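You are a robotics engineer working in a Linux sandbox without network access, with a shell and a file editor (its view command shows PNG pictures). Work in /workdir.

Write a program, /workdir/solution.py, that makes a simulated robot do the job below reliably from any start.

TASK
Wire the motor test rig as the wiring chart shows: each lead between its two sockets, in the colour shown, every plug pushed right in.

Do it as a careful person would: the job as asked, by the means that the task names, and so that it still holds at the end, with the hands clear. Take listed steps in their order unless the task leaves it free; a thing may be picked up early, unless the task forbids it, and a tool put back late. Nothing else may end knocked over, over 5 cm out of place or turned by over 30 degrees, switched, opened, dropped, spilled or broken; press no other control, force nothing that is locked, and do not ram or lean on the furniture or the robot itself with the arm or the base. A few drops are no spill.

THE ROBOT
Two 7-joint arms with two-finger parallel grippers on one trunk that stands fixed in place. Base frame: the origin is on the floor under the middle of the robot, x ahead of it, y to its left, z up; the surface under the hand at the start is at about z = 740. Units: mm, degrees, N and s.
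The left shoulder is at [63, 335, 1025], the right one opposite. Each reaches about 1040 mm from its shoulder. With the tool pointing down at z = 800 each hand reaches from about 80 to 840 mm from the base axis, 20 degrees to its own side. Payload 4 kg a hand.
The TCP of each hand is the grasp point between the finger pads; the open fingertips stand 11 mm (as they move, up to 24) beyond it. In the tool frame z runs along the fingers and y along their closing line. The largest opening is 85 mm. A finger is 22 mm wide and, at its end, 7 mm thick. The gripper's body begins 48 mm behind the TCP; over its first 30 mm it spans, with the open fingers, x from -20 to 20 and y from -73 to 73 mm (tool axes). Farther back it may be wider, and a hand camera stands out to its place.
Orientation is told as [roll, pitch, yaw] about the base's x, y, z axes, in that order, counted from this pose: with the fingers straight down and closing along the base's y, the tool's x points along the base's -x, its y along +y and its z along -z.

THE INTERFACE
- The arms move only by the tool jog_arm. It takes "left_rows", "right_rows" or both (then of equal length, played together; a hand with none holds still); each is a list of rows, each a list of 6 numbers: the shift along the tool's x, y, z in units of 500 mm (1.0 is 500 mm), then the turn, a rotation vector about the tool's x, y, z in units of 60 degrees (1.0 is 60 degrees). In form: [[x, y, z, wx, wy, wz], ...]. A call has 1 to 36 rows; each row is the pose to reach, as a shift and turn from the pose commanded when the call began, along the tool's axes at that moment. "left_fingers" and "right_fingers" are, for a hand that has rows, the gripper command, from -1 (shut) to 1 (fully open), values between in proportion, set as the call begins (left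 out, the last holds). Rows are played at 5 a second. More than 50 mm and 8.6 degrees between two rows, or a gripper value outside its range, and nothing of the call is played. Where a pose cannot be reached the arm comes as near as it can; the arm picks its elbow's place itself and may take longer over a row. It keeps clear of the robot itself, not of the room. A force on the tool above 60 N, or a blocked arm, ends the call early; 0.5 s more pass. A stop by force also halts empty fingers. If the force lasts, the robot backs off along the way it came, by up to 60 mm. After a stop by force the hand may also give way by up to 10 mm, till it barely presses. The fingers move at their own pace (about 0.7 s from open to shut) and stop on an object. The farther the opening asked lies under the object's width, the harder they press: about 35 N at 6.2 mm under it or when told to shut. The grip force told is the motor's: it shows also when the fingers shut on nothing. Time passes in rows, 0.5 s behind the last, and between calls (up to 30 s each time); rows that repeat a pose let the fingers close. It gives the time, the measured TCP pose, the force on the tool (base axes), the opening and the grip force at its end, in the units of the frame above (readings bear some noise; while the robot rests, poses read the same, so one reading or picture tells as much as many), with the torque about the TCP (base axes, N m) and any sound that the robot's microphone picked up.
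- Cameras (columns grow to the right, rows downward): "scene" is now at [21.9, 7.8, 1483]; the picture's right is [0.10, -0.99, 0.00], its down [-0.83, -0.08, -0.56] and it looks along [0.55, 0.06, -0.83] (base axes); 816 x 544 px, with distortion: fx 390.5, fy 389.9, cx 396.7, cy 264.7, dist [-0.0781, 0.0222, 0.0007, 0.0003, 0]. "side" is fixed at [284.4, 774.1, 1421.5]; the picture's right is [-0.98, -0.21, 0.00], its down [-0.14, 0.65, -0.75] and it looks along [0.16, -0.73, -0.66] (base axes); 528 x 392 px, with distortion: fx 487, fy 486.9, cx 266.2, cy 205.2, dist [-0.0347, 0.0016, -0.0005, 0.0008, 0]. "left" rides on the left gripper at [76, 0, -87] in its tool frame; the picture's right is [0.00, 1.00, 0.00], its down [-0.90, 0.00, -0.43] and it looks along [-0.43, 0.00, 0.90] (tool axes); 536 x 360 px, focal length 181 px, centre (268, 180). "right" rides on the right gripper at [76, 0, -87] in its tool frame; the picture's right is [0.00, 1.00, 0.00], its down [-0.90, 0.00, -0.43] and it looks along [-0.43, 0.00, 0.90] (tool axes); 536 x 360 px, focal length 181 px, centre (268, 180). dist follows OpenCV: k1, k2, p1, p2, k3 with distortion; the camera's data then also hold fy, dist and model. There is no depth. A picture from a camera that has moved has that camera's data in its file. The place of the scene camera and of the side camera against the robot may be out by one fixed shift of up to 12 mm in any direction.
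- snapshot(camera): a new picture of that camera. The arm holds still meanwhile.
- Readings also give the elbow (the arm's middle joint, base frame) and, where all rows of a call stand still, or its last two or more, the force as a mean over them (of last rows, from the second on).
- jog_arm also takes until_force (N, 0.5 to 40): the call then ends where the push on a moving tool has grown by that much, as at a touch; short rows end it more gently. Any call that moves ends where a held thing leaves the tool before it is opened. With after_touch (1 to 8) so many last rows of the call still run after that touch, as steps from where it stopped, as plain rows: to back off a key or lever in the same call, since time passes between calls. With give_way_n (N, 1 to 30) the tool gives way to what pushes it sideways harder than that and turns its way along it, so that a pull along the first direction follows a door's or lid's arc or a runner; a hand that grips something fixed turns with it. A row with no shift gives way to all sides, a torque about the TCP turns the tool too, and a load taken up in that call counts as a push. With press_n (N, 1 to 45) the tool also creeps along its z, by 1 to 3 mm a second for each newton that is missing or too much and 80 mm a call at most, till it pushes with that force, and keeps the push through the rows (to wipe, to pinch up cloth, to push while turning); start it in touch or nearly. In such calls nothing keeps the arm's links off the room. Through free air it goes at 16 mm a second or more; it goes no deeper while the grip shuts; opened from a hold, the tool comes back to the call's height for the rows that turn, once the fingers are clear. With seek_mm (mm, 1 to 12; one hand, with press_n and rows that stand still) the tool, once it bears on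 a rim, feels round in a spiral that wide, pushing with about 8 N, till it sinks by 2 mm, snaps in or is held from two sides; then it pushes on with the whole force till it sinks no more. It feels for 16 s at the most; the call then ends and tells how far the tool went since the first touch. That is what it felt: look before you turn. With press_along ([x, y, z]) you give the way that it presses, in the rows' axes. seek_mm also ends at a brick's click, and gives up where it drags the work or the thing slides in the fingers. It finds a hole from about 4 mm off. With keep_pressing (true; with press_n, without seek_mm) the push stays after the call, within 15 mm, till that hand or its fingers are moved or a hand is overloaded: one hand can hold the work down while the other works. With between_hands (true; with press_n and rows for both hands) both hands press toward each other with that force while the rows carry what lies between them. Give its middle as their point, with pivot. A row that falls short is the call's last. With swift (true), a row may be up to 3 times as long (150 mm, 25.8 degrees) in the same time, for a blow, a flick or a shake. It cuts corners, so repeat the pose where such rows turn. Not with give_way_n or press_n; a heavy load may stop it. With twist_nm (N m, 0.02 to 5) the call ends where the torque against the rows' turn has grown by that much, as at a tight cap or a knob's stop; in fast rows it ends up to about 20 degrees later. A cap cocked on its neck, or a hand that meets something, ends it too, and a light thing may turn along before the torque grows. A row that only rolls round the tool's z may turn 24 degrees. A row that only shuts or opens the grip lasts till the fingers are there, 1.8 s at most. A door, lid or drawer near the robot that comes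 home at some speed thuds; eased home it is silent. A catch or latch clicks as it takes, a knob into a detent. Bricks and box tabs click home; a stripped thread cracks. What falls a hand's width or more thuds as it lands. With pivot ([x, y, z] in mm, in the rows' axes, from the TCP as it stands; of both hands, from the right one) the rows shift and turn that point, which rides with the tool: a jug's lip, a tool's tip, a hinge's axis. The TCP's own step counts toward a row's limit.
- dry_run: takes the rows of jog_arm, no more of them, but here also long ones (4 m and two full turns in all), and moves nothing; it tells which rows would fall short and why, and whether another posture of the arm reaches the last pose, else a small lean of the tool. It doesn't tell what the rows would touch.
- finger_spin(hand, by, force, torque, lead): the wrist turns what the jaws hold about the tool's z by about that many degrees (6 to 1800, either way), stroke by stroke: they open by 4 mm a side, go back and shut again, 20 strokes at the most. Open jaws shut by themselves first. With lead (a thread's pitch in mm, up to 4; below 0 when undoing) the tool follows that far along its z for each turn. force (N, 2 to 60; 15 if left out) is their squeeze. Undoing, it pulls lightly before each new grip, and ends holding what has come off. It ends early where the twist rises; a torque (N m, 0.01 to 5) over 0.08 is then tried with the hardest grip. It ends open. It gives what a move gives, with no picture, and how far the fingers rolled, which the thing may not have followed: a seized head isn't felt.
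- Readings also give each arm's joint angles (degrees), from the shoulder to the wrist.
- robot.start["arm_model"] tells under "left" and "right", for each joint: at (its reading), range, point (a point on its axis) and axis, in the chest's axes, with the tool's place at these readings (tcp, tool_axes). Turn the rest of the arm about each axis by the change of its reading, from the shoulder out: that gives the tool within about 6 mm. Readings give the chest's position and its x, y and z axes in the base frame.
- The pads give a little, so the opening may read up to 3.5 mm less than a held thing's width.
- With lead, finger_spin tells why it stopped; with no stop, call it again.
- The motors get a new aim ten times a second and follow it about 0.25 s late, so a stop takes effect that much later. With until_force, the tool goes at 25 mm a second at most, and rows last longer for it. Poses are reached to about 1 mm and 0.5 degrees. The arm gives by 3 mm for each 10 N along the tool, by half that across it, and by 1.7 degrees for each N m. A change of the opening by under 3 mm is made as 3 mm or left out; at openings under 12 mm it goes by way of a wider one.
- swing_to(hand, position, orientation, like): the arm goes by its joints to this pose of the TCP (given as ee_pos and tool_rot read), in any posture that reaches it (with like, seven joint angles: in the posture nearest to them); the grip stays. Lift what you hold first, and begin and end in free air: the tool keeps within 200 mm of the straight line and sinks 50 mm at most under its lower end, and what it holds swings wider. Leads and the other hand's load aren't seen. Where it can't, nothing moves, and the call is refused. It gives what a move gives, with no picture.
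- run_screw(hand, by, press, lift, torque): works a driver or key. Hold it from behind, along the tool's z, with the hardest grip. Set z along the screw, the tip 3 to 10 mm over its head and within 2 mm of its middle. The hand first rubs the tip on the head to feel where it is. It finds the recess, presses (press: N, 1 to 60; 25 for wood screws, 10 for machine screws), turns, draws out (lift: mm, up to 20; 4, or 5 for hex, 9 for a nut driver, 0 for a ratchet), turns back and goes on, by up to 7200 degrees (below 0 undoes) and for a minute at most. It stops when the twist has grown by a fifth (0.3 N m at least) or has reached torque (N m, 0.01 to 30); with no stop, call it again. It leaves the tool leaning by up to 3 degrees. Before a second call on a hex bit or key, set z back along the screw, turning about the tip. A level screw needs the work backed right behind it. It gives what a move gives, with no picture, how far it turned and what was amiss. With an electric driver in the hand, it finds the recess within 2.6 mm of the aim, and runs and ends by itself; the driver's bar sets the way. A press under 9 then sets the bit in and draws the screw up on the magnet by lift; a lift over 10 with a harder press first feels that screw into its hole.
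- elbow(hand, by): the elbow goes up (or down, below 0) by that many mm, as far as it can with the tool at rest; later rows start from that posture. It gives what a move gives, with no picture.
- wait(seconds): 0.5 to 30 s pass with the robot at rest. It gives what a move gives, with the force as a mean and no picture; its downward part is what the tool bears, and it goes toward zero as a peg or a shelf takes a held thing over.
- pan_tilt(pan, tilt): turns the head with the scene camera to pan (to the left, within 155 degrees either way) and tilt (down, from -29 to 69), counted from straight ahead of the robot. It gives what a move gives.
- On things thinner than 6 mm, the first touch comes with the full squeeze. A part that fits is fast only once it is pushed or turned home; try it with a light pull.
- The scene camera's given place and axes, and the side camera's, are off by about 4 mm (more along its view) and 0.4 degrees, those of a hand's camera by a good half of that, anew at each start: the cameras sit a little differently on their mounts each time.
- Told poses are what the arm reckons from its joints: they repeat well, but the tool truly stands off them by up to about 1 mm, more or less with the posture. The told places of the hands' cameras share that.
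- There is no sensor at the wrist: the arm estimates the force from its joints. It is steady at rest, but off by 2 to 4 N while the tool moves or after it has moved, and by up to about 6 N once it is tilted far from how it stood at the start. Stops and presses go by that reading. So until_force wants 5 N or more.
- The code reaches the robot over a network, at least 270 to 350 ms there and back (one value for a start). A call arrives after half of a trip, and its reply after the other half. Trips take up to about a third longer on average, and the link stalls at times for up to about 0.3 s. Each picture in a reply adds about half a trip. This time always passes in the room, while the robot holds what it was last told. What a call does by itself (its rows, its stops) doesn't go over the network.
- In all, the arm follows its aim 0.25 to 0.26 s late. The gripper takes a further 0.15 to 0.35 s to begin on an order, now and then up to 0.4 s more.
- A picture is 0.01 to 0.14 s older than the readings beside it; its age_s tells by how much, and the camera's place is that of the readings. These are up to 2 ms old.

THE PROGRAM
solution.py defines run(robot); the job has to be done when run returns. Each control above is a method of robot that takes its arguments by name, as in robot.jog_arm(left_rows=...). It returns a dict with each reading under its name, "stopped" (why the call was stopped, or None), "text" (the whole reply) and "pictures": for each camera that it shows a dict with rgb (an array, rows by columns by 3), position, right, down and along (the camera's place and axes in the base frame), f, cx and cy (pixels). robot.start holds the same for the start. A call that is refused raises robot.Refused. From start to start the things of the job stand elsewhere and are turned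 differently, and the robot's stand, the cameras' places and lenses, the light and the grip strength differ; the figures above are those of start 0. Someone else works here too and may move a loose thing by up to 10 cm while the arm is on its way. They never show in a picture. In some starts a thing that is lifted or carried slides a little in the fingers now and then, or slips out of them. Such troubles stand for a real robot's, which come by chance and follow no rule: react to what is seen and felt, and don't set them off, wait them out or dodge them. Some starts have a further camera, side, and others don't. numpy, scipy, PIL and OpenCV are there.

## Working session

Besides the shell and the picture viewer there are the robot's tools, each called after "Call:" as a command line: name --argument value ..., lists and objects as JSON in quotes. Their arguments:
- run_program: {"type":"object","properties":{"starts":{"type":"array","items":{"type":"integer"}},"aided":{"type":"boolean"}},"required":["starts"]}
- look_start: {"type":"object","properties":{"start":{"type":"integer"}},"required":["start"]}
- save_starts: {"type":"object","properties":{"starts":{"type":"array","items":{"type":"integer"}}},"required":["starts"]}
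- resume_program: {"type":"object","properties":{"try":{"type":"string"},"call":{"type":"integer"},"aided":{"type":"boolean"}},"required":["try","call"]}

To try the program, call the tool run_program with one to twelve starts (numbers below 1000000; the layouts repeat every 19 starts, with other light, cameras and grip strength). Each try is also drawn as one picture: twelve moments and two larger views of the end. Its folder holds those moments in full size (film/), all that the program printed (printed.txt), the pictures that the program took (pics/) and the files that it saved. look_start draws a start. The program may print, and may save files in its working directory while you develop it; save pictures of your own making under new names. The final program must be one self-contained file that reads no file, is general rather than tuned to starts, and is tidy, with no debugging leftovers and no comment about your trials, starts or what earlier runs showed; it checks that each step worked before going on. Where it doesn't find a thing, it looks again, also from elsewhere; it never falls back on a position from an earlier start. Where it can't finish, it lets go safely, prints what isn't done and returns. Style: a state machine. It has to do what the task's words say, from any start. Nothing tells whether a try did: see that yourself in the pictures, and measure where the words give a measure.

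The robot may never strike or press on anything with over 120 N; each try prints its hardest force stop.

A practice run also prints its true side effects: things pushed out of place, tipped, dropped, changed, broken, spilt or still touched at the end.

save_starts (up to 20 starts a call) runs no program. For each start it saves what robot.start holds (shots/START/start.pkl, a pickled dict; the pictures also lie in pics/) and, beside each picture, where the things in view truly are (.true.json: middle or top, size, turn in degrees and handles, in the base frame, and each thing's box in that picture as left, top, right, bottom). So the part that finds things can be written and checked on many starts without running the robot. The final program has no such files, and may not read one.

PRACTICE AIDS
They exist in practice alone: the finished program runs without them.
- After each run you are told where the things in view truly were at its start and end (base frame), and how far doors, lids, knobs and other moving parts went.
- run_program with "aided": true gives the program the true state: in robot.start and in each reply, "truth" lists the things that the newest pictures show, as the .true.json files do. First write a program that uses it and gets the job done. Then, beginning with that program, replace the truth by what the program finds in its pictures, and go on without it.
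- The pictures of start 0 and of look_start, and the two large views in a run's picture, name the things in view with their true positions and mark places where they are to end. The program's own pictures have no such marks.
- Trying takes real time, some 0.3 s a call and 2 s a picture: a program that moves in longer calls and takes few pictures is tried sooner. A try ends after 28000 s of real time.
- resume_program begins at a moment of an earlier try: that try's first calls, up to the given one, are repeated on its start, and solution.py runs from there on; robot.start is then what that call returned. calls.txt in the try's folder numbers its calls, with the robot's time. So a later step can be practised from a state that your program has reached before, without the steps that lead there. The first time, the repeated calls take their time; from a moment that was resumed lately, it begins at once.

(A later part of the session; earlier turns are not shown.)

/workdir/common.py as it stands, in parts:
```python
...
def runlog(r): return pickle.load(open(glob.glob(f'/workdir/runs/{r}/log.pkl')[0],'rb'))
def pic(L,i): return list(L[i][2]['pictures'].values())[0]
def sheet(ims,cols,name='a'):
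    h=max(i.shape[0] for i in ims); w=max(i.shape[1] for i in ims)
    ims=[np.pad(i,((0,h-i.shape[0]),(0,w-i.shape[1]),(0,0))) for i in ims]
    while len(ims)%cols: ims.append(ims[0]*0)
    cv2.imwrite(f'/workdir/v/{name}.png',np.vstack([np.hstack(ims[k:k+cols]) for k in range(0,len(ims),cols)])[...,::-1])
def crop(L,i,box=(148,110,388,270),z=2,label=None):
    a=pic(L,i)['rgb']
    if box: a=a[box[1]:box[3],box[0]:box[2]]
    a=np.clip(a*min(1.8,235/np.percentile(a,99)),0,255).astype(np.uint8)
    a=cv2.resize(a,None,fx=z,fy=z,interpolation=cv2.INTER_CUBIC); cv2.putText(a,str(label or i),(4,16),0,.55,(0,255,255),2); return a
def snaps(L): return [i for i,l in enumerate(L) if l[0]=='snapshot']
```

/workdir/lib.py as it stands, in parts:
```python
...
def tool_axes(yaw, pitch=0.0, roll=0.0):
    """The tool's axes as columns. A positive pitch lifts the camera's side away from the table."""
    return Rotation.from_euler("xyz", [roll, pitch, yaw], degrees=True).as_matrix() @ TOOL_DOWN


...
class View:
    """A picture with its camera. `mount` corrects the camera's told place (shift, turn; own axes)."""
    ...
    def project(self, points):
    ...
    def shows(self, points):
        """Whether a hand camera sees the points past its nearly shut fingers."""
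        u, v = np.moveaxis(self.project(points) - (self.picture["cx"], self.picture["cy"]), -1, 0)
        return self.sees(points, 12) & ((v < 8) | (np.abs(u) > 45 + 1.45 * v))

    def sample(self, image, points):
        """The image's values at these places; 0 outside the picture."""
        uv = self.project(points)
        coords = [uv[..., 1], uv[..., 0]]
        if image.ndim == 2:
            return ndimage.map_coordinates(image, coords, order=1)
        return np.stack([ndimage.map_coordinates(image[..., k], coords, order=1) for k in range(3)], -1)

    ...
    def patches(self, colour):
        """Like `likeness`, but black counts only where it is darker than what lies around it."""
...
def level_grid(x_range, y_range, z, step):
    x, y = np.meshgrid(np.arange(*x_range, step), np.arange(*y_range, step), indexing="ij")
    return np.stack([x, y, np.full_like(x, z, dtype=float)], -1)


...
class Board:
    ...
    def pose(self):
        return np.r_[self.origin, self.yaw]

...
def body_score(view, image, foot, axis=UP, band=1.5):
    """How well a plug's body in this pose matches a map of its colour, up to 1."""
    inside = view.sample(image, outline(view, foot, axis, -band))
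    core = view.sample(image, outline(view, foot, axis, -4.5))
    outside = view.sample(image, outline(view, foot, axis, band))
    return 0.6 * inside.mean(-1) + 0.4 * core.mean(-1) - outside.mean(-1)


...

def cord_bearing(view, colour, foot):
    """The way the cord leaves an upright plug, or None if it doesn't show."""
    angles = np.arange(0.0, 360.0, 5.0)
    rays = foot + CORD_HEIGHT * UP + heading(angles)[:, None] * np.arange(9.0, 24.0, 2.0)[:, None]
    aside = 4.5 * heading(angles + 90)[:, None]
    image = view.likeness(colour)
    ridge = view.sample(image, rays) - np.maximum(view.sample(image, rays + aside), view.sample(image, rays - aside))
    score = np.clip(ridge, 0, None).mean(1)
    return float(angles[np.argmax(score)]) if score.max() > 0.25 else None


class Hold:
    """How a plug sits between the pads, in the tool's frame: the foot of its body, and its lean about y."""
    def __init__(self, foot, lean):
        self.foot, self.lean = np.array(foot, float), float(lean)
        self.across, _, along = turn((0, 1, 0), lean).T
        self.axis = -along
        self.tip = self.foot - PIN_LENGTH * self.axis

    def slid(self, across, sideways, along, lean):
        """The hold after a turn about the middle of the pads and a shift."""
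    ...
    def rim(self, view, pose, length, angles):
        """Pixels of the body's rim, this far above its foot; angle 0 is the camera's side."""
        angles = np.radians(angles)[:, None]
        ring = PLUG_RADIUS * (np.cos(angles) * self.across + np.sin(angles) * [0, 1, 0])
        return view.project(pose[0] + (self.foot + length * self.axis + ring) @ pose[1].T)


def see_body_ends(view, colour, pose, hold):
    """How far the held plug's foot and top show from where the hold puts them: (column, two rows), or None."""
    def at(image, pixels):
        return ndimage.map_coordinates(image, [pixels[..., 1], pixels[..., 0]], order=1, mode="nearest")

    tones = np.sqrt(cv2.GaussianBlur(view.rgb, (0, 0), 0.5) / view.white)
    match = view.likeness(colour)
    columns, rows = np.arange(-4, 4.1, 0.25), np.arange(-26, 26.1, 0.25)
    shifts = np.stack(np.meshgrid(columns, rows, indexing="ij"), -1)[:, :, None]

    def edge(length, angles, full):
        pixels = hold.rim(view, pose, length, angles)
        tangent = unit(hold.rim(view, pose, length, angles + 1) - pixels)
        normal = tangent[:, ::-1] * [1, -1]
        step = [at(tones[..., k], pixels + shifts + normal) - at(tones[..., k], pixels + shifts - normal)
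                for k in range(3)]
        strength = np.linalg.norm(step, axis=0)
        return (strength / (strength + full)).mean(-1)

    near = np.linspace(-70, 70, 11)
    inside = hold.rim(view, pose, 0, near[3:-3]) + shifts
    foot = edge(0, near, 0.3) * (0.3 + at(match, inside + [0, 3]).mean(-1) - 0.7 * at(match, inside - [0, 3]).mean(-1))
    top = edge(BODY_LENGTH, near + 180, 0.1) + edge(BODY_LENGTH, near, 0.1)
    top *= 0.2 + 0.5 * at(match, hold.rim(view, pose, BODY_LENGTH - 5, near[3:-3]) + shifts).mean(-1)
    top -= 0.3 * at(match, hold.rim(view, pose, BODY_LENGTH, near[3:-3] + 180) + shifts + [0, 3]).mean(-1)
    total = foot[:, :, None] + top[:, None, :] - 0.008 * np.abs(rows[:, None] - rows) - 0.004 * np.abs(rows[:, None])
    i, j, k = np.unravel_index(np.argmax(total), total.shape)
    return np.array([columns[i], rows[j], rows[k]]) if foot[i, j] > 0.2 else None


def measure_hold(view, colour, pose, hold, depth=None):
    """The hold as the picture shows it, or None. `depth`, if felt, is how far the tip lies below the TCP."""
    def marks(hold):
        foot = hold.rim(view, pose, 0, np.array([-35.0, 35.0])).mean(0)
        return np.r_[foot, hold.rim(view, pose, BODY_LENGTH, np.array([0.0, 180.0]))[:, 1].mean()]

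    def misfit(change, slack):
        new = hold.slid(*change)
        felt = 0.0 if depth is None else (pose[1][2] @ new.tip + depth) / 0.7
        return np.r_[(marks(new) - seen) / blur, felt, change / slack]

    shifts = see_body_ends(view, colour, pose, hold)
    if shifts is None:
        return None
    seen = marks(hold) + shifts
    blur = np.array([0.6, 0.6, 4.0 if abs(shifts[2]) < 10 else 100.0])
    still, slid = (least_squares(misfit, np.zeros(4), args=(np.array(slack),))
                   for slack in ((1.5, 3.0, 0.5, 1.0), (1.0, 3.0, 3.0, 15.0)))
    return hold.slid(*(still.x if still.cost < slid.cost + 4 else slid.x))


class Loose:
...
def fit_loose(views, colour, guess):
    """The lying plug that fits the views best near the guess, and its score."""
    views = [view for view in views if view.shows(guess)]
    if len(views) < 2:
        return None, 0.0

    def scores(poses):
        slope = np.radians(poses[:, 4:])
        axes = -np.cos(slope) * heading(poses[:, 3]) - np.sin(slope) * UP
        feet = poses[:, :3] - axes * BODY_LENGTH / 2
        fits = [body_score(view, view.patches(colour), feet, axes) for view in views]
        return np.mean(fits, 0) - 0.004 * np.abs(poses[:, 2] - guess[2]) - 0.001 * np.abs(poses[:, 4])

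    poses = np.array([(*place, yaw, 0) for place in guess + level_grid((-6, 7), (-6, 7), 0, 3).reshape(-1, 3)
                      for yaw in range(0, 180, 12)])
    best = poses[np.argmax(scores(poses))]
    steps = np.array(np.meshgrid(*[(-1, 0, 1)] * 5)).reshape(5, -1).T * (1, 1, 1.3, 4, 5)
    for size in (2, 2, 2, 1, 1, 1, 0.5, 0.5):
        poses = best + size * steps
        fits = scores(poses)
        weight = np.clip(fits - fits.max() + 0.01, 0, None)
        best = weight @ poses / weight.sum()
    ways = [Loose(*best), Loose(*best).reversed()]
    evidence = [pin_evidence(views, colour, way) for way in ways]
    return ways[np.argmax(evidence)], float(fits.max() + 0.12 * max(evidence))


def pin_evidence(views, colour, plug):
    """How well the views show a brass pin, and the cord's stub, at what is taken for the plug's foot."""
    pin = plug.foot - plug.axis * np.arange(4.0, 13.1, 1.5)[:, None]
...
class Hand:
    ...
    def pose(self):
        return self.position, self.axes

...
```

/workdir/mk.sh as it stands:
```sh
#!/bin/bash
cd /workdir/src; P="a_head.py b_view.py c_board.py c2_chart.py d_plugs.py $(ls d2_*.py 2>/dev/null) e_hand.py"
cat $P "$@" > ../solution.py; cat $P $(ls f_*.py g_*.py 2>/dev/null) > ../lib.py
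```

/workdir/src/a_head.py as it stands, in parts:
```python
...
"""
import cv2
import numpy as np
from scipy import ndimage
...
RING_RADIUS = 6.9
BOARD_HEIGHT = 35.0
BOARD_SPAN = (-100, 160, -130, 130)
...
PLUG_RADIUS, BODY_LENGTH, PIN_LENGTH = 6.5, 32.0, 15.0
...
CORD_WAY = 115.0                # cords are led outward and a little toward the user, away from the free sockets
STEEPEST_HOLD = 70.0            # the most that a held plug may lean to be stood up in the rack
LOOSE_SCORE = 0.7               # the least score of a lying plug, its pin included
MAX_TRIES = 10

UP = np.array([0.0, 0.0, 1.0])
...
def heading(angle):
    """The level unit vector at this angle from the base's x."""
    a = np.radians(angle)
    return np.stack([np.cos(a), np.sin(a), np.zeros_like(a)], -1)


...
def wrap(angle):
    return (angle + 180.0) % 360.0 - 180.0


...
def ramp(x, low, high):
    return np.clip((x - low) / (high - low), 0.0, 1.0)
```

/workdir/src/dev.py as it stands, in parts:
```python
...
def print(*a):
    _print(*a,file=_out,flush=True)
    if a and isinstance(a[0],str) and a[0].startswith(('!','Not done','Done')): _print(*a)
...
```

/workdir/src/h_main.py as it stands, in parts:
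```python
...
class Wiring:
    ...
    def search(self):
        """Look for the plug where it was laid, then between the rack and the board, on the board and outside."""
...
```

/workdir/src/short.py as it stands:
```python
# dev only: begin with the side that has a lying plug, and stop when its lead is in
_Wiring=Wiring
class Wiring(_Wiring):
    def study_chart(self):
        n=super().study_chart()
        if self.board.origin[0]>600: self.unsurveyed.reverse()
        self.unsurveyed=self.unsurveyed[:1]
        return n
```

View /workdir/v/a.png

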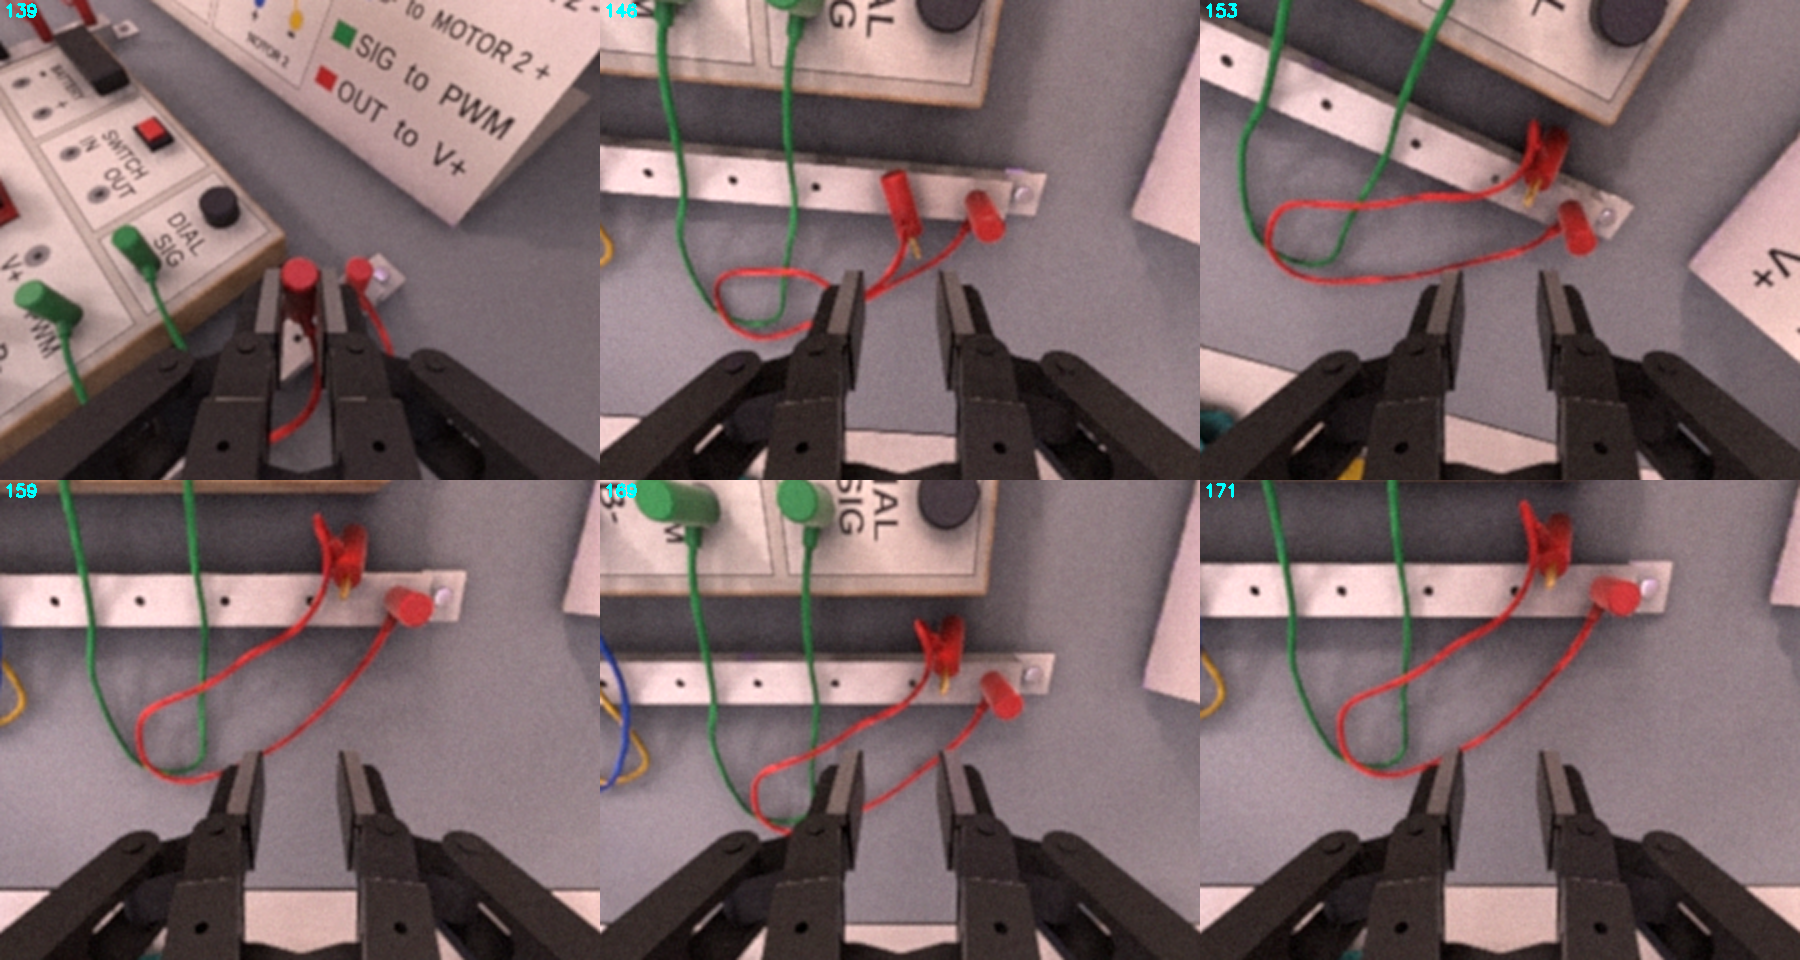

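```bash
cd /workdir && python3 -c "
from common import *
L=runlog('014_start15')
sheet([crop(L,i,(118,30,418,270),2) for i in (19,21,23,25,34,36)],3)
print([(t['name'],t['centre'],t.get('yaw'),t.get('tilt')) for t in L[23][2].get('truth',[])])
"; grep -h mount runs/01[014]*/log.txt | sed 's/.*\] \[\(.*\)\] white.*/\1/' | awk '{s+=$3;q+=$3*$3;n++}END{print n,s/n,sqrt(q/n-s*s/n/n)}'; grep -A2 mount runs/014_start15/log.txt; grep -E '^(down|! grip)' runs/014_start15/log.txt runs/014_start34/log.txt | cut -c1-150
```

```text
[('yellow lead', [446.0, 233.0, 748.0], None, None), ('yellow plug', [426.0, 130.0, 766.0], 90.0, 0), ('yellow plug', [466.0, 130.0, 766.0], 90.0, 0), ('blue lead', [526.0, 232.0, 748.0], None, None), ('blue plug', [506.0, 130.0, 766.0], 90.0, 0), ('blue plug', [546.0, 130.0, 766.0], 90.0, 0), ('black lead', [606.0, 233.0, 748.0], None, None), ('black plug', [586.0, 130.0, 766.0], 90.0, 0), ('black plug', [626.0, 130.0, 766.0], 90.0, 0), ('red lead', [642.0, 193.0, 755.0], None, None), ('red plug', [660.0, 105.0, 746.0], -120.0, 90), ('red plug', [706.0, 130.0, 766.0], 90.0, 0), ('yellow lead', [446.0, -323.0, 748.0], None, None), ('yellow plug', [426.0, -220.0, 766.0], -90.0, 0), ('yellow plug', [466.0, -220.0, 766.0], -90.0, 0), ('blue lead', [526.0, -323.0, 748.0], None, None)]
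52 773.937 0.543496
mount [ 0.12  3.12 -0.25 -0.27  0.15 -0.12] [521.9  -60.08 774.63   0.5 ] white [190.2  168.29 165.22]
[425.8  129.48 757.63] [706.49 129.19 757.63] ['yellow', 'blue', 'black', 'red'] [0.71 0.68 0.91 0.89 0.81 0.86 0.04 0.89]
===== choose None
runs/014_start15/log.txt:! grip across 63 yaw 149 pitch 0 opening 18 overlap 7.0 [672.76  97.26 763.34]
runs/014_start15/log.txt:down [-0.16  0.44 12.76] True
runs/014_start15/log.txt:! grip across 84 yaw 152 pitch 0 opening 18 overlap 7.0 [672.18  97.71 763.34]
runs/014_start15/log.txt:down [ 0.82 -1.41  5.16] True
runs/014_start15/log.txt:! grip across 104 yaw 151 pitch 0 opening 18 overlap 7.0 [672.06  97.28 763.34]
runs/014_start15/log.txt:down [-0.26 -1.48  5.56] True
runs/014_start15/log.txt:! grip slanted 117 yaw 161 pitch -22 opening 18 overlap 7.3 [677.66  95.74 765.99]
runs/014_start15/log.txt:down [ 8.14 28.96 66.01] True
runs/014_start15/log.txt:! grip across 124 yaw 151 pitch 0 opening 18 overlap 7.0 [672.1   97.22 763.34]
runs/014_start15/log.txt:down [ 0.6  -1.22  5.26] True
runs/014_start15/log.txt:! grip slanted 144 yaw 152 pitch -22 opening 17 overlap 8.4 [679.03  97.72 766.03]
runs/014_start15/log.txt:down [ 6.17 25.98 66.87] True
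runs/014_start15/log.txt:! grip across 144 yaw 151 pitch 0 opening 18 overlap 7.0 [672.18  97.26 763.34]
runs/014_start15/log.txt:down [-0.28 -1.26  5.36] True
runs/014_start15/log.txt:! grip slanted 157 yaw 161 pitch -22 opening 18 overlap 7.3 [677.78  95.77 765.99]
runs/014_start15/log.txt:down [ 7.42 27.83 66.41] True
runs/014_start15/log.txt:! grip across 164 yaw 151 pitch 0 opening 18 overlap 7.0 [672.16  97.29 763.34]
runs/014_start15/log.txt:down [ 0.04 -1.19  5.36] True
runs/014_start15/log.txt:! grip slanted 100 yaw 151 pitch 0 opening 18 overlap 7.0 [672.02  97.36 763.34]
runs/014_start15/log.txt:down [-0.32 -1.26  5.16] True
runs/014_start34/log.txt:! grip across 64 yaw 151 pitch 0 opening 18 overlap 7.0 [673.12  98.94 763.28]
runs/014_start34/log.txt:down [-0.42  0.86 12.62] True
runs/014_start34/log.txt:! grip across 84 yaw 150 pitch 0 opening 18 overlap 7.0 [673.3   98.7  763.28]
runs/014_start34/log.txt:down [ 0.1  -0.1  12.52] True
runs/014_start34/log.txt:! grip across 104 yaw 151 pitch 0 opening 18 overlap 7.0 [673.01  98.95 763.28]
runs/014_start34/log.txt:down [ 0.19  0.25 12.72] True
runs/014_start34/log.txt:! grip slanted 117 yaw 161 pitch -22 opening 18 overlap 7.3 [678.63  97.6  765.93]
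runs/014_start34/log.txt:down [ 7.47 29.4  66.57] True
runs/014_start34/log.txt:! grip across 124 yaw 151 pitch 0 opening 18 overlap 7.0 [673.09  98.89 763.28]
runs/014_start34/log.txt:down [ 0.31 -1.19 12.12] True
runs/014_start34/log.txt:! grip slanted 137 yaw 161 pitch -22 opening 18 overlap 7.3 [678.62  97.7  765.93]
runs/014_start34/log.txt:down [ 7.58 29.   66.27] True
runs/014_start34/log.txt:! grip across 144 yaw 151 pitch 0 opening 18 overlap 7.0 [672.87  99.01 763.28]
runs/014_start34/log.txt:down [ 0.73 -0.01 12.62] True
runs/014_start34/log.txt:! grip slanted 157 yaw 161 pitch -22 opening 18 overlap 7.3 [678.4   97.64 765.93]
runs/014_start34/log.txt:down [ 6.9  28.56 66.27] True
runs/014_start34/log.txt:! grip across 164 yaw 151 pitch 0 opening 18 overlap 7.0 [672.89  99.04 763.28]
runs/014_start34/log.txt:down [ 0.31 -0.34 12.82] True
runs/014_start34/log.txt:! grip slanted 177 yaw 161 pitch -22 opening 18 overlap 7.3 [678.51  97.61 765.93]
runs/014_start34/log.txt:down [ 7.39 28.09 66.37] True
```

View /workdir/v/a.png

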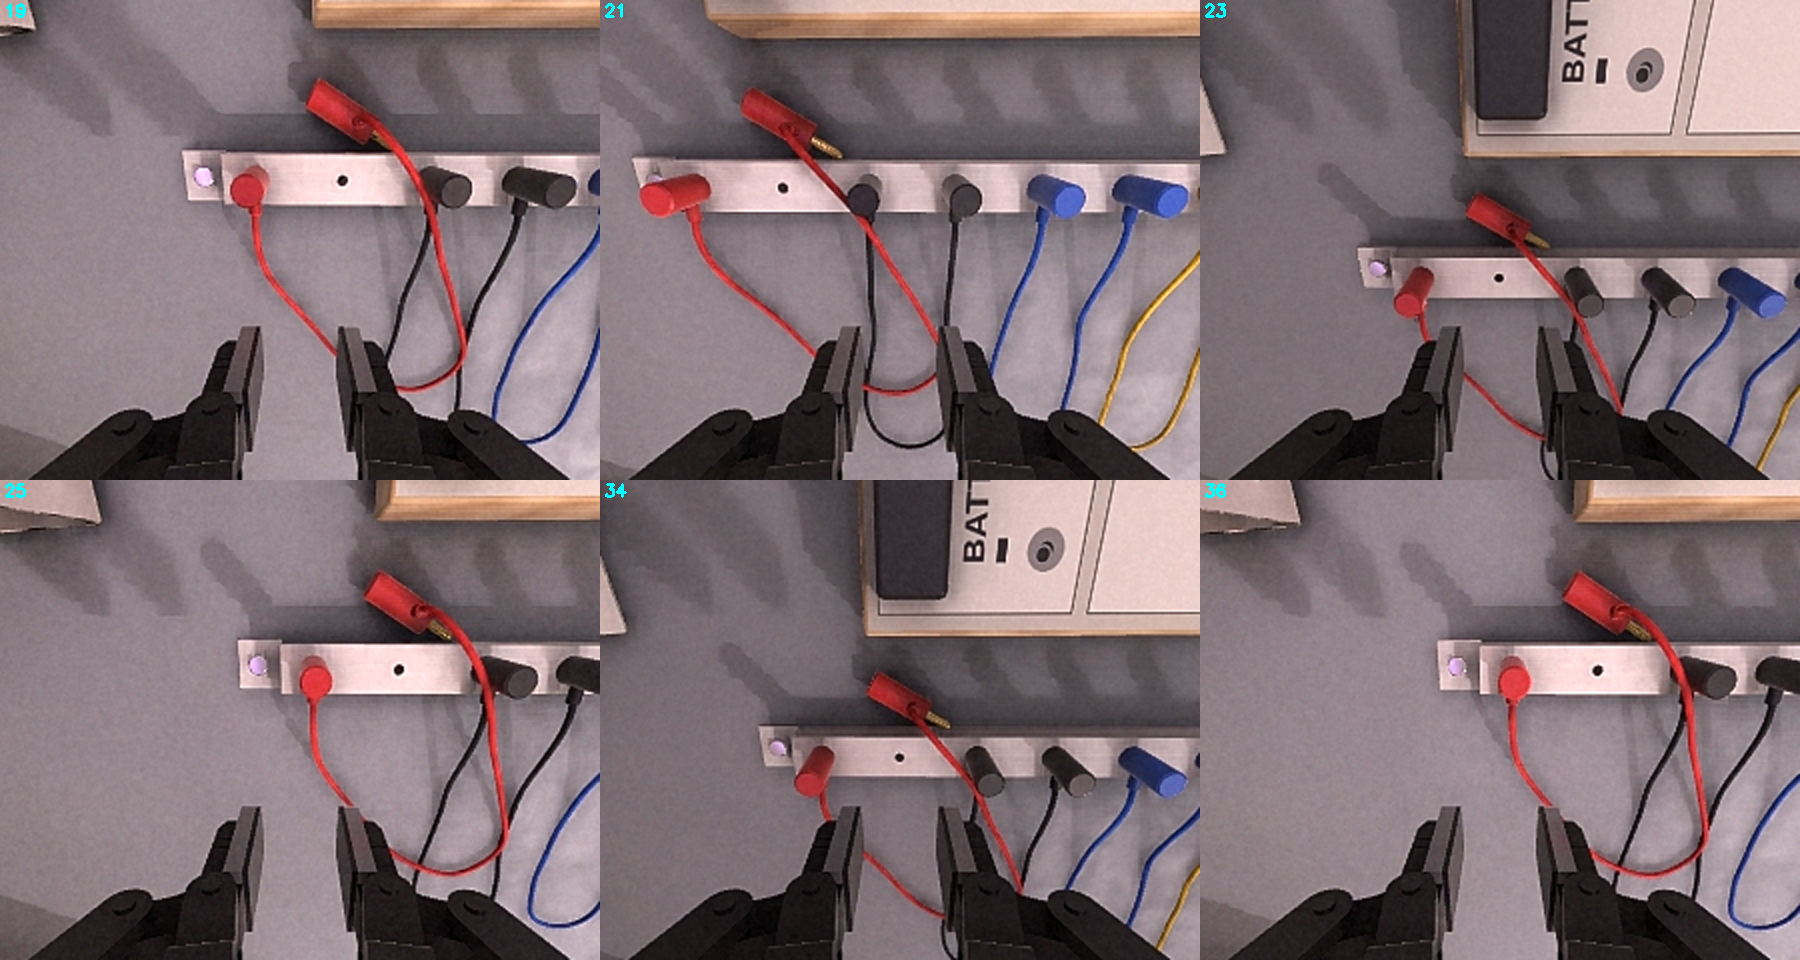

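```bash
cd /workdir && grep -A12 '^! stand' runs/014_start1/log.txt | cut -c1-220; grep mount runs/014_start1/log.txt runs/014_start20/log.txt; cat > t8.py <<'E'
from common import *
import lib, re
from lib import *
ims=[]
for r in ('014_start1','014_start20'):
    L=runlog(r); txt=open(f'runs/{r}/log.txt').read()
    m=np.array(re.search(r'mount \[(.*?)\]',txt).group(1).split(),float)
    g=re.search(r'! stand \[(.*?)\] \S+ \S+ \[(.*?)\] (\S+)\n.*\n  #(\d+)',txt)
    tgt=np.array(g.group(1).split(),float); foot=np.array(g.group(2).split(),float); lean=float(g.group(3)); i=int(g.group(4))
    v=View(pic(L,i),m); rep=L[i-1][2]
    ro,pi,ya=rep['right_tool_rot']; pose=(np.array(rep['right_ee_pos']),tool_axes(ya,pi,ro))
    h=Hold(foot,lean)
    box=(218,150,318,260); z=8
    a=crop(L,i,box,z); b=a.copy()
    def d(p,c):
        for q in np.atleast_2d(p): cv2.circle(b,tuple(np.round((q-box[:2]+.5)*z).astype(int)),2,c,-1)
    d(h.rim(v,pose,0,np.arange(0,360,15.)),(0,255,0)); d(h.rim(v,pose,32,np.arange(0,360,15.)),(0,255,255)); d(v.project(tgt),(255,255,0)); d(v.project(pose[0]+pose[1]@h.tip),(255,255,255))
    ims+=[b]
sheet(ims,2)
E
./mk.sh h_main.py short.py dev.py; python3 t8.py
```

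```text
! stand [ 766.55 -269.53  755.59] -130.0 0 [-13.49   0.    33.99] -62
  #144 316.4 r [752.6, -292.0, 867.9] [3.8, 57.7, -121.7] F [-2.2, -3.5, -2.1] o 12.8 j7 130  
  #145 318.3 r [751.5, -287.9, 827.4] [-0.1, 62.3, -130.0] F [-2.0, -2.3, -0.5] o 12.8 j7 141  
  #146 snapshot right
  #147 321.1 r [751.0, -287.7, 802.8] [-0.1, 62.3, -130.1] F [-3.7, -2.2, -1.4] o 12.8 j7 144 {'l_force': 12} 
  #148 323.2 r [751.4, -287.8, 799.1] [-0.1, 62.4, -129.9] F [-3.4, -2.2, -0.5] o 12.8 j7 144 {'l_force': 6} row 6 (right): the force on the tool changed by as much as w
touch -0.8
  #149 333.1 r [747.2, -289.5, 786.1] [1.6, 62.7, -127.4] F [-1.8, -4.0, 0.4] o 12.8 j7 146 {'press_n': 10, 'seek_mm': 5} went : [-4.5, -1.7, -12.9] | row 2 (right): it sank and bears again, or is held from two 
sought 12.1
  #150 334.6 r [747.3, -289.6, 786.2] [1.7, 62.7, -127.3] F [-2.8, -2.7, 0.5] o 26.4 j7 146 {'fingers': -0.36} 
  #151 337.1 r [730.0, -310.4, 850.1] [1.7, 62.7, -127.3] F [-1.1, -3.2, -3.3] o 26.8 j7 141  
===== choose V+
===== find V+
runs/014_start1/log.txt:mount [-0.72  0.32 -1.42 -0.21  0.12 -0.23] [636.01 -92.2  772.59   0.09] white [205.83 184.94 186.05]
runs/014_start20/log.txt:mount [ 0.34  1.54 -3.96 -0.07 -0.09 -0.16] [637.31 -93.68 773.46   0.16] white [208.6  177.8  173.07]Traceback (most recent call last):
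  File "/workdir/t8.py", line 10, in <module>
    v=View(pic(L,i),m); rep=L[i-1][2]
           ~~~^^^^^
  File "/workdir/common.py", line 24, in pic
    def pic(L,i): return list(L[i][2]['pictures'].values())[0]
                         ~~~~~~~~~~~~~~~~~~~~~~~~~~~~~~~~~~^^^
IndexError: list index out of range
```

View /workdir/v/a.png

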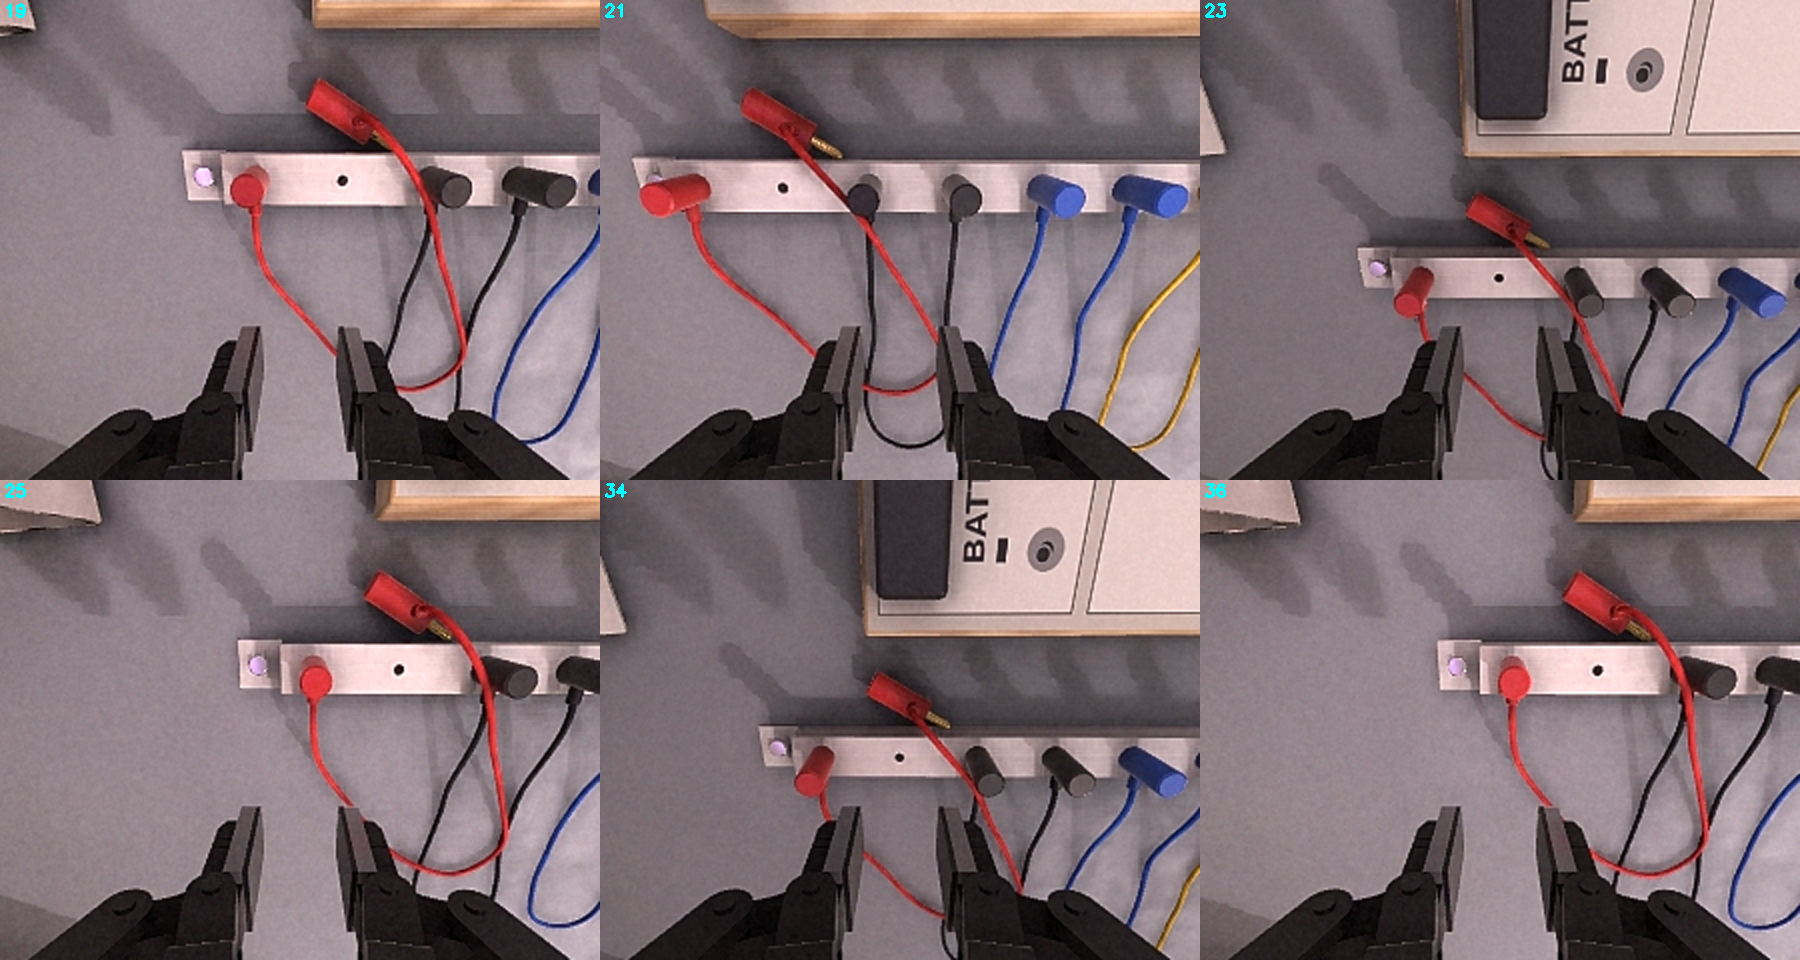

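```bash
cd /workdir && sed -i 's/i=int(g.group(4))/i=min(k for k in snaps(L) if k>=int(g.group(4)))/' t8.py && python3 t8.py
```

```text
(no output)
```

View /workdir/v/a.png

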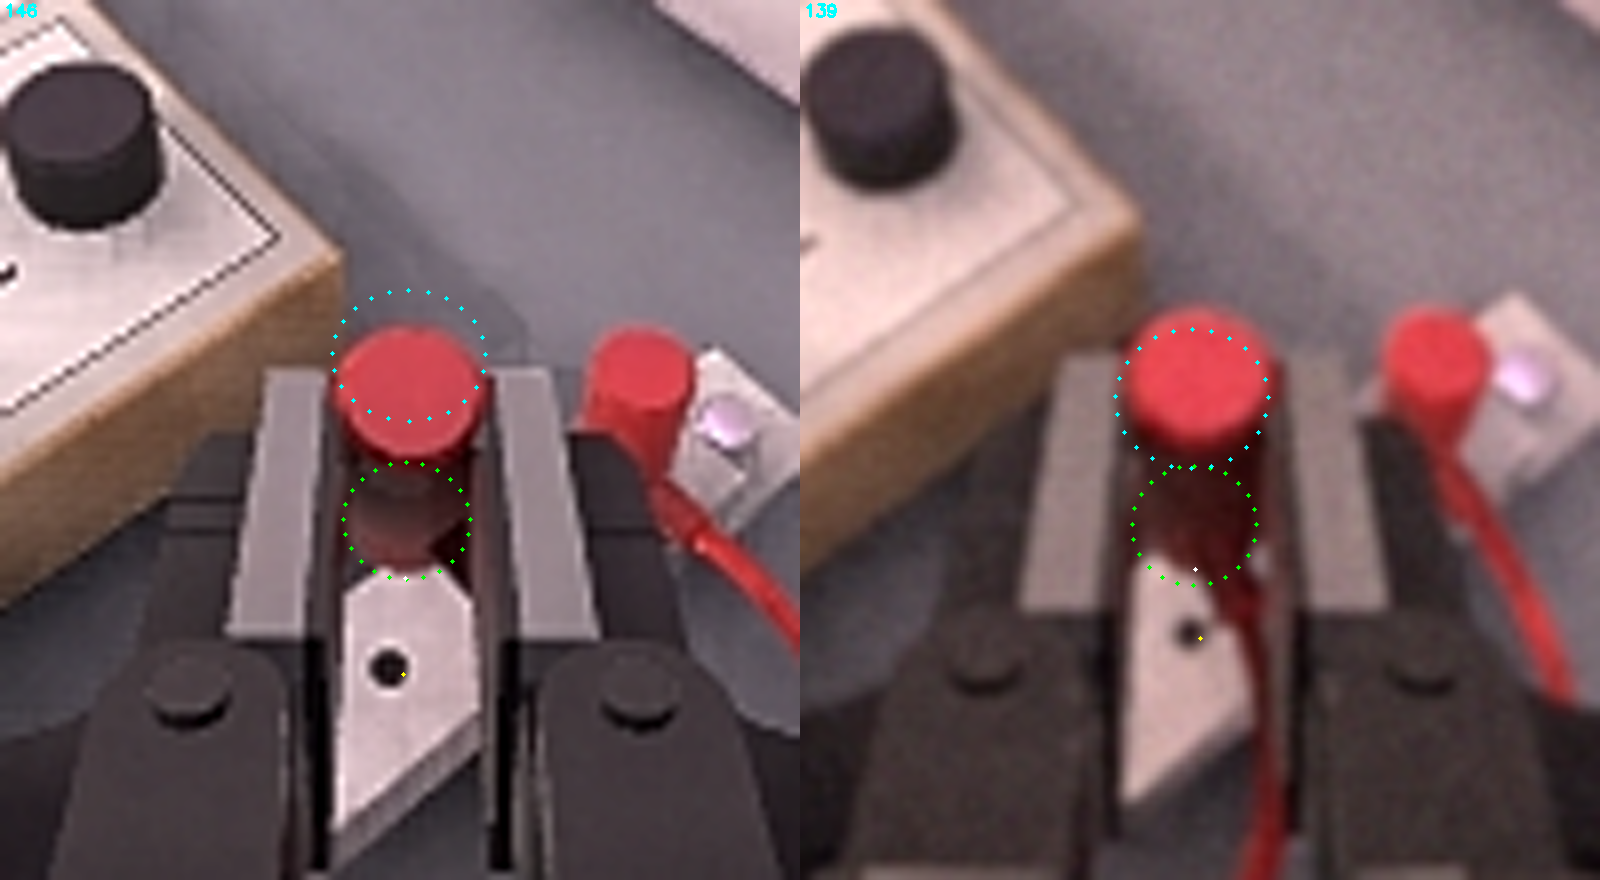

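```bash
cd /workdir && cat t7.py; grep -h '^plug' runs/01[014]*/log.txt | sed 's/.*\] \(.*\) cord.*/\1/' | sort -n | awk '{a[NR]=$1}END{print NR; for(i=1;i<=14;i++)printf "%s ",a[i]; print a[int(NR/2)]}'; grep -h "'yellow'" runs/01[014]*/log.txt | sed "s/.*'\] //" | tr -d '[]' | tr ' ' '\n' | grep . | sort -n | head -24 | tr '\n' ' '
```

```text
from common import *
from lib import *
import re,time,sys
np.set_printoptions(suppress=True,precision=1,linewidth=200)
for r in sys.argv[1:]:
    L=runlog(r); t=open(f'runs/{r}/log.txt').read()
    M=dict(zip(('left','right'),[[np.array(x.split(),float) for x in g] for g in re.findall(r'mount \[(.*?)\] \[(.*?)\] white \[(.*?)\]',t)]))
    for blk in t.split('===== search')[1:]:
        ids=re.findall(r'#(\d+) snapshot (\w+)',blk.split('=====')[0]); h=ids[0][1]; ids=[int(i[0]) for i in ids][:6]
        m,b,w=M[h]; B=Board(*b); V=[View(pic(L,i),m,w) for i in ids]
        T={tuple(x['centre']):x for i in ids for x in L[i][2]['truth'] if x.get('tilt',0)>40}
        name=blk.split('\n')[0].strip(); col={'A+':'yellow','MOTOR 1 -':'blue','A-':'blue','GND':'black','BATTERY -':'black'}.get(name,'red')
        t0=time.time(); x,y=B.origin[:2]
        S=spot_loose(V,col,((x-220,x+250),(y-380,y+380)),(B.table,B.origin[2]))
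        F=sorted([fit_loose(V,col,s) for s in S[:8]],key=lambda f:-f[1])
        print(r,name,len(S),round(time.time()-t0,1),'TRUE',[(x['centre'],x['tilt']) for x in T.values() if x['name'].startswith(col)])
        for p,s in F[:3]:
            if p: print('    ',round(s,2),p.middle-7.5*p.axis,round(wrap(p.yaw)),round(p.slope),np.array([pin_evidence([v for v in V if v.shows(p.middle)],col,q) for q in (p,p.reversed())]))
413
0.09 0.11 0.12 0.56 0.59 0.59 0.61 0.61 0.63 0.63 0.64 0.64 0.65 0.65 0.83
0. 0. 0.03 0.04 0.11 0.12 0.12 0.12 0.54 0.54 0.55 0.55 0.56 0.57 0.57 0.57 0.57 0.57 0.58 0.59 0.59 0.59 0.59 0.6 
```

```bash
cd /workdir && cp -r src src_v014 && python3 - <<'E'
import re
def sub(f,a,b):
    s=open('src/'+f).read(); assert s.count(a)==1,(f,a,s.count(a)); open('src/'+f,'w').write(s.replace(a,b))
sub('a_head.py','BOARD_HEIGHT = 35.0','BOARD_HEIGHT = 34.0')
sub('a_head.py','import cv2\n','from itertools import product\n\nimport cv2\n')
sub('a_head.py','STEEPEST_HOLD = 70.0            # the most that a held plug may lean to be stood up in the rack\n',
 'SLANT = 60.0                    # between the fingers and a plug that is taken up to be stood in the rack\nLAY_WAY = 25.0                  # a plug is laid down with its pin ahead and this much outward\n')
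sub('a_head.py','MAX_TRIES = 10','MAX_TRIES = 14')
# hole finder
s=open('src/d_plugs.py').read()
s=s.replace('def cord_bearing(','''def find_slot(view, guess):
    """The middle of the rack's hole near the guess; the guess itself if no hole shows."""
    places = guess + level_grid((-4, 4.1), (-4, 4.1), 0, 0.25).reshape(-1, 3)
    spokes = heading(np.arange(0, 360, 30.0))
    hole, around = (view.sample(view.grey, places[:, None] + radius * spokes) for radius in (1.5, 3.5))
    score = 1 - hole.mean(1) / (np.percentile(around, 25, axis=1) + 1)
    weight = np.clip(score - score.max() + 0.05, 0, None)
    return weight @ places / weight.sum() if score.max() > 0.3 else guess


def cord_bearing(''')
open('src/d_plugs.py','w').write(s)
# hold
sub('d2_held.py','''        self.tip = self.foot - PIN_LENGTH * self.axis
''','''        self.tip = self.foot - PIN_LENGTH * self.axis
        self.slanted = lean < -40   # so far that the camera sees the other side of the body
''')
sub('d2_held.py','''angle 0 is the camera's side."""
        angles = np.radians(angles)[:, None]
''','''angle 0 is the side that shows."""
        angles = np.radians(angles + 180 * self.slanted)[:, None]
''')
sub('d2_held.py','''    near = np.linspace(-70, 70, 11)
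    inside = hold.rim(view, pose, 0, near[3:-3]) + shifts
    foot = edge(0, near, 0.3) * (0.3 + at(match, inside + [0, 3]).mean(-1) - 0.7 * at(match, inside - [0, 3]).mean(-1))
    top = edge(BODY_LENGTH, near + 180, 0.1) + edge(BODY_LENGTH, near, 0.1)
    top *= 0.2 + 0.5 * at(match, hold.rim(view, pose, BODY_LENGTH - 5, near[3:-3]) + shifts).mean(-1)
    top -= 0.3 * at(match, hold.rim(view, pose, BODY_LENGTH, near[3:-3] + 180) + shifts + [0, 3]).mean(-1)
''','''    def beside(image, length, angles, upward):
        """The image's mean along an arc of the rim, so many pixels toward the plug's top."""
        pixels = hold.rim(view, pose, length, angles) + (0, -upward if hold.slanted else upward)
        return at(image, pixels + shifts).mean(-1)

    near = np.linspace(-70, 70, 11)
    arc = near[3:-3]
    foot, top = edge(0, near, 0.3), edge(BODY_LENGTH, near + 180, 0.1) + edge(BODY_LENGTH, near, 0.1)
    if hold.slanted:    # the body lies in the fingers' shade, against the bright rack
        foot *= ramp(beside(tones.mean(2), 0, arc, -3) - beside(tones.mean(2), 0, arc, 3), -0.05, 0.25)
        top *= 0.2 + 0.5 * beside(match, BODY_LENGTH, arc + 180, -4)
    else:
        foot *= 0.3 + beside(match, 0, arc, 3) - 0.7 * beside(match, 0, arc, -3)
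        top *= 0.2 + 0.5 * beside(match, BODY_LENGTH - 5, arc, 0)
    top -= 0.3 * beside(match, BODY_LENGTH, arc + 180, 3)
''')
sub('d2_held.py','''    blur = np.array([0.6, 0.6, 4.0 if abs(shifts[2]) < 10 else 100.0])
''','''    blur = np.array([0.6, 0.6, 100.0 if abs(shifts[2]) > 10 else 0.6 if hold.slanted else 4.0])
''')
# lying fit
s=open('src/d2_lying.py').read()
a=s.index('    def scores(poses):'); b=s.index('    ways = [')
s=s[:a]+'''    def scores(poses):
        slope = np.radians(poses[:, 4:])
        axes = -np.cos(slope) * heading(poses[:, 3]) - np.sin(slope) * UP
        feet = poses[:, :3] - axes * BODY_LENGTH / 2
        fits = [body_score(view, view.patches(colour), feet, axes) for view in views]
        return np.mean(fits, 0) - 0.002 * np.abs(poses[:, 2] - guess[2])

    def refine(slopes, yaws, tipping):
        places = guess + level_grid((-6, 7), (-6, 7), 0, 3).reshape(-1, 3)
        poses = np.array([(*place, yaw, slope) for place, yaw, slope in product(places, yaws, slopes)])
        best = poses[np.argmax(scores(poses))]
        steps = np.unique(np.array(list(product((-1, 0, 1), repeat=5))) * (1, 1, 1.3, 4, tipping), axis=0)
        for size in (2, 2, 2, 2, 1, 1, 1, 0.5, 0.5):
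            poses = best + size * steps
            fits = scores(poses)
            weight = np.clip(fits - fits.max() + 0.01, 0, None)
            best = weight @ poses / weight.sum()
        return best, fits.max()

    flat, sloped = refine((0,), range(0, 180, 12), 0), refine((25, 60), range(0, 360, 24), 5)
    print('   flat', flat, 'sloped', sloped)  #D
    best, score = sloped if sloped[1] > flat[1] + 0.07 else flat
'''+s[b:]
s=s.replace('float(fits.max() + 0.12','float(score + 0.12')
open('src/d2_lying.py','w').write(s)
E
cat > t9.py <<'E'
from common import *
from lib import *
import re,time,sys
np.set_printoptions(suppress=True,precision=2,linewidth=200)
def cal(r):
    t=open(f'runs/{r}/log.txt').read()
    return [[np.array(x.split(),float) for x in g] for g in re.findall(r'mount \[(.*?)\] \[(.*?)\] white \[(.*?)\]',t)]
for r,ids,g in (('014_start20',(167,169,171),(774.9,-250.55,770.87)),('014_start20',(167,169,171),(782,-252,764)),('014_start20',(128,130,132),(794,-372,746)),('014_start15',(32,34,36),(666.8,100.9,746.5)),('014_start15',(21,23,25),(666.8,100.9,746.5))):
    L=runlog(r); m,b,w=cal(r)[0]; V=[View(pic(L,i),m,w) for i in ids]; t0=time.time()
    p,s=fit_loose(V,'red',np.array(g)); print(r,ids,round(s,2),p.middle,wrap(p.yaw),p.slope,time.time()-t0)
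E
./mk.sh h_main.py; python3 t9.py; cat > t8.py <<'E'
from common import *
import lib, re, sys
from lib import *
np.set_printoptions(suppress=True,precision=2,linewidth=200)
COL={'A+':'yellow','MOTOR 1 +':'yellow','B+':'yellow','MOTOR 2 +':'yellow'}
ims=[]
for r in ('014_start1','014_start20'):
    L=runlog(r); txt=open(f'runs/{r}/log.txt').read()
    m,b,w=[np.array(x.split(),float) for x in re.search(r'mount \[(.*?)\] \[(.*?)\] white \[(.*?)\]',txt).groups()]
    g=re.search(r'! stand \[(.*?)\] \S+ \S+ \[(.*?)\] (\S+)\n.*\n  #(\d+)',txt)
    tgt=np.array(g.group(1).split(),float)+UP; foot=np.array(g.group(2).split(),float); lean=float(g.group(3)); i=min(k for k in snaps(L) if k>=int(g.group(4)))
    v=View(pic(L,i),m,w); rep=L[i-1][2]
    ro,pi,ya=rep['right_tool_rot']; pose=(np.array(rep['right_ee_pos']),tool_axes(ya,pi,ro))
    h0=Hold(foot,lean); print(see_body_ends(v,'red',pose,h0)); h=measure_hold(v,'red',pose,h0); t=find_slot(v,tgt)
    print(pose[1]@(h.tip-h0.tip),h.lean,t-tgt,'move',t-tgt-pose[1]@(h.tip-h0.tip))
    box=(218,150,318,260); z=6
    b=crop(L,i,box,z)
    def d(p,c):
        for q in np.atleast_2d(p): cv2.circle(b,tuple(np.round((q-box[:2]+.5)*z).astype(int)),2,c,-1)
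    d(h.rim(v,pose,0,np.arange(0,360,15.)),(0,255,0)); d(h.rim(v,pose,32,np.arange(0,360,15.)),(0,255,255)); d(v.project(t),(255,255,0))
    ims+=[b]
sheet(ims,2)
E
python3 t8.py
```

```text
   flat (array([ 776.46, -246.65,  768.07,  120.41,    0.  ]), np.float64(0.40224770211532834)) sloped (array([ 778.93, -252.95,  771.99,  141.06,   56.5 ]), np.float64(0.5315205581506535))
014_start20 (167, 169, 171) 0.66 [ 778.93 -252.95  771.99] -38.94113758878137 -56.49867574901738 0.13393378257751465
   flat (array([ 777.23, -247.38,  764.69,  121.54,    0.  ]), np.float64(0.4041307573267709)) sloped (array([ 782.22, -250.11,  759.06,  225.06,   59.59]), np.float64(0.5685086573617195))
014_start20 (167, 169, 171) 0.75 [ 782.22 -250.11  759.06] -134.93987811882403 59.59362098683194 0.12711286544799805
   flat (array([ 801.  , -368.68,  747.83,  106.02,    0.  ]), np.float64(0.4993125383535214)) sloped (array([ 799.22, -362.06,  747.47,  107.68,   19.01]), np.float64(0.8161605007010689))
014_start20 (128, 130, 132) 1.02 [ 799.22 -362.06  747.47] -72.32104831640714 -19.013465720151764 0.11328792572021484
   flat (array([666.67, 100.9 , 748.48, 149.06,   0.  ]), np.float64(0.8320257416392276)) sloped (array([666.3 , 100.9 , 749.81, 331.51, -15.91]), np.float64(0.8628433807368706))
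014_start15 (32, 34, 36) 1.13 [666.67 100.9  748.48] 149.06401879749802 0.0 0.12035083770751953
   flat (array([666.8 , 100.9 , 747.77, 148.81,   0.  ]), np.float64(0.8329718620344604)) sloped (array([666.71, 100.89, 748.35, 329.91,  -9.45]), np.float64(0.8502326051564028))
014_start15 (21, 23, 25) 1.13 [666.8  100.9  747.77] 148.809778947023 0.0 0.11539459228515625
[ 0.25 -0.25  4.25]
[ 2.25  2.35 -2.92] -56.42778887324458 [-1.12  1.22  0.  ] move [-3.37 -1.13  2.92]
[ 0.75 -1.5  -2.75]
[1.28 0.61 0.09] -56.51375955882698 [-0.68  0.89  0.  ] move [-1.96  0.28 -0.09]
```

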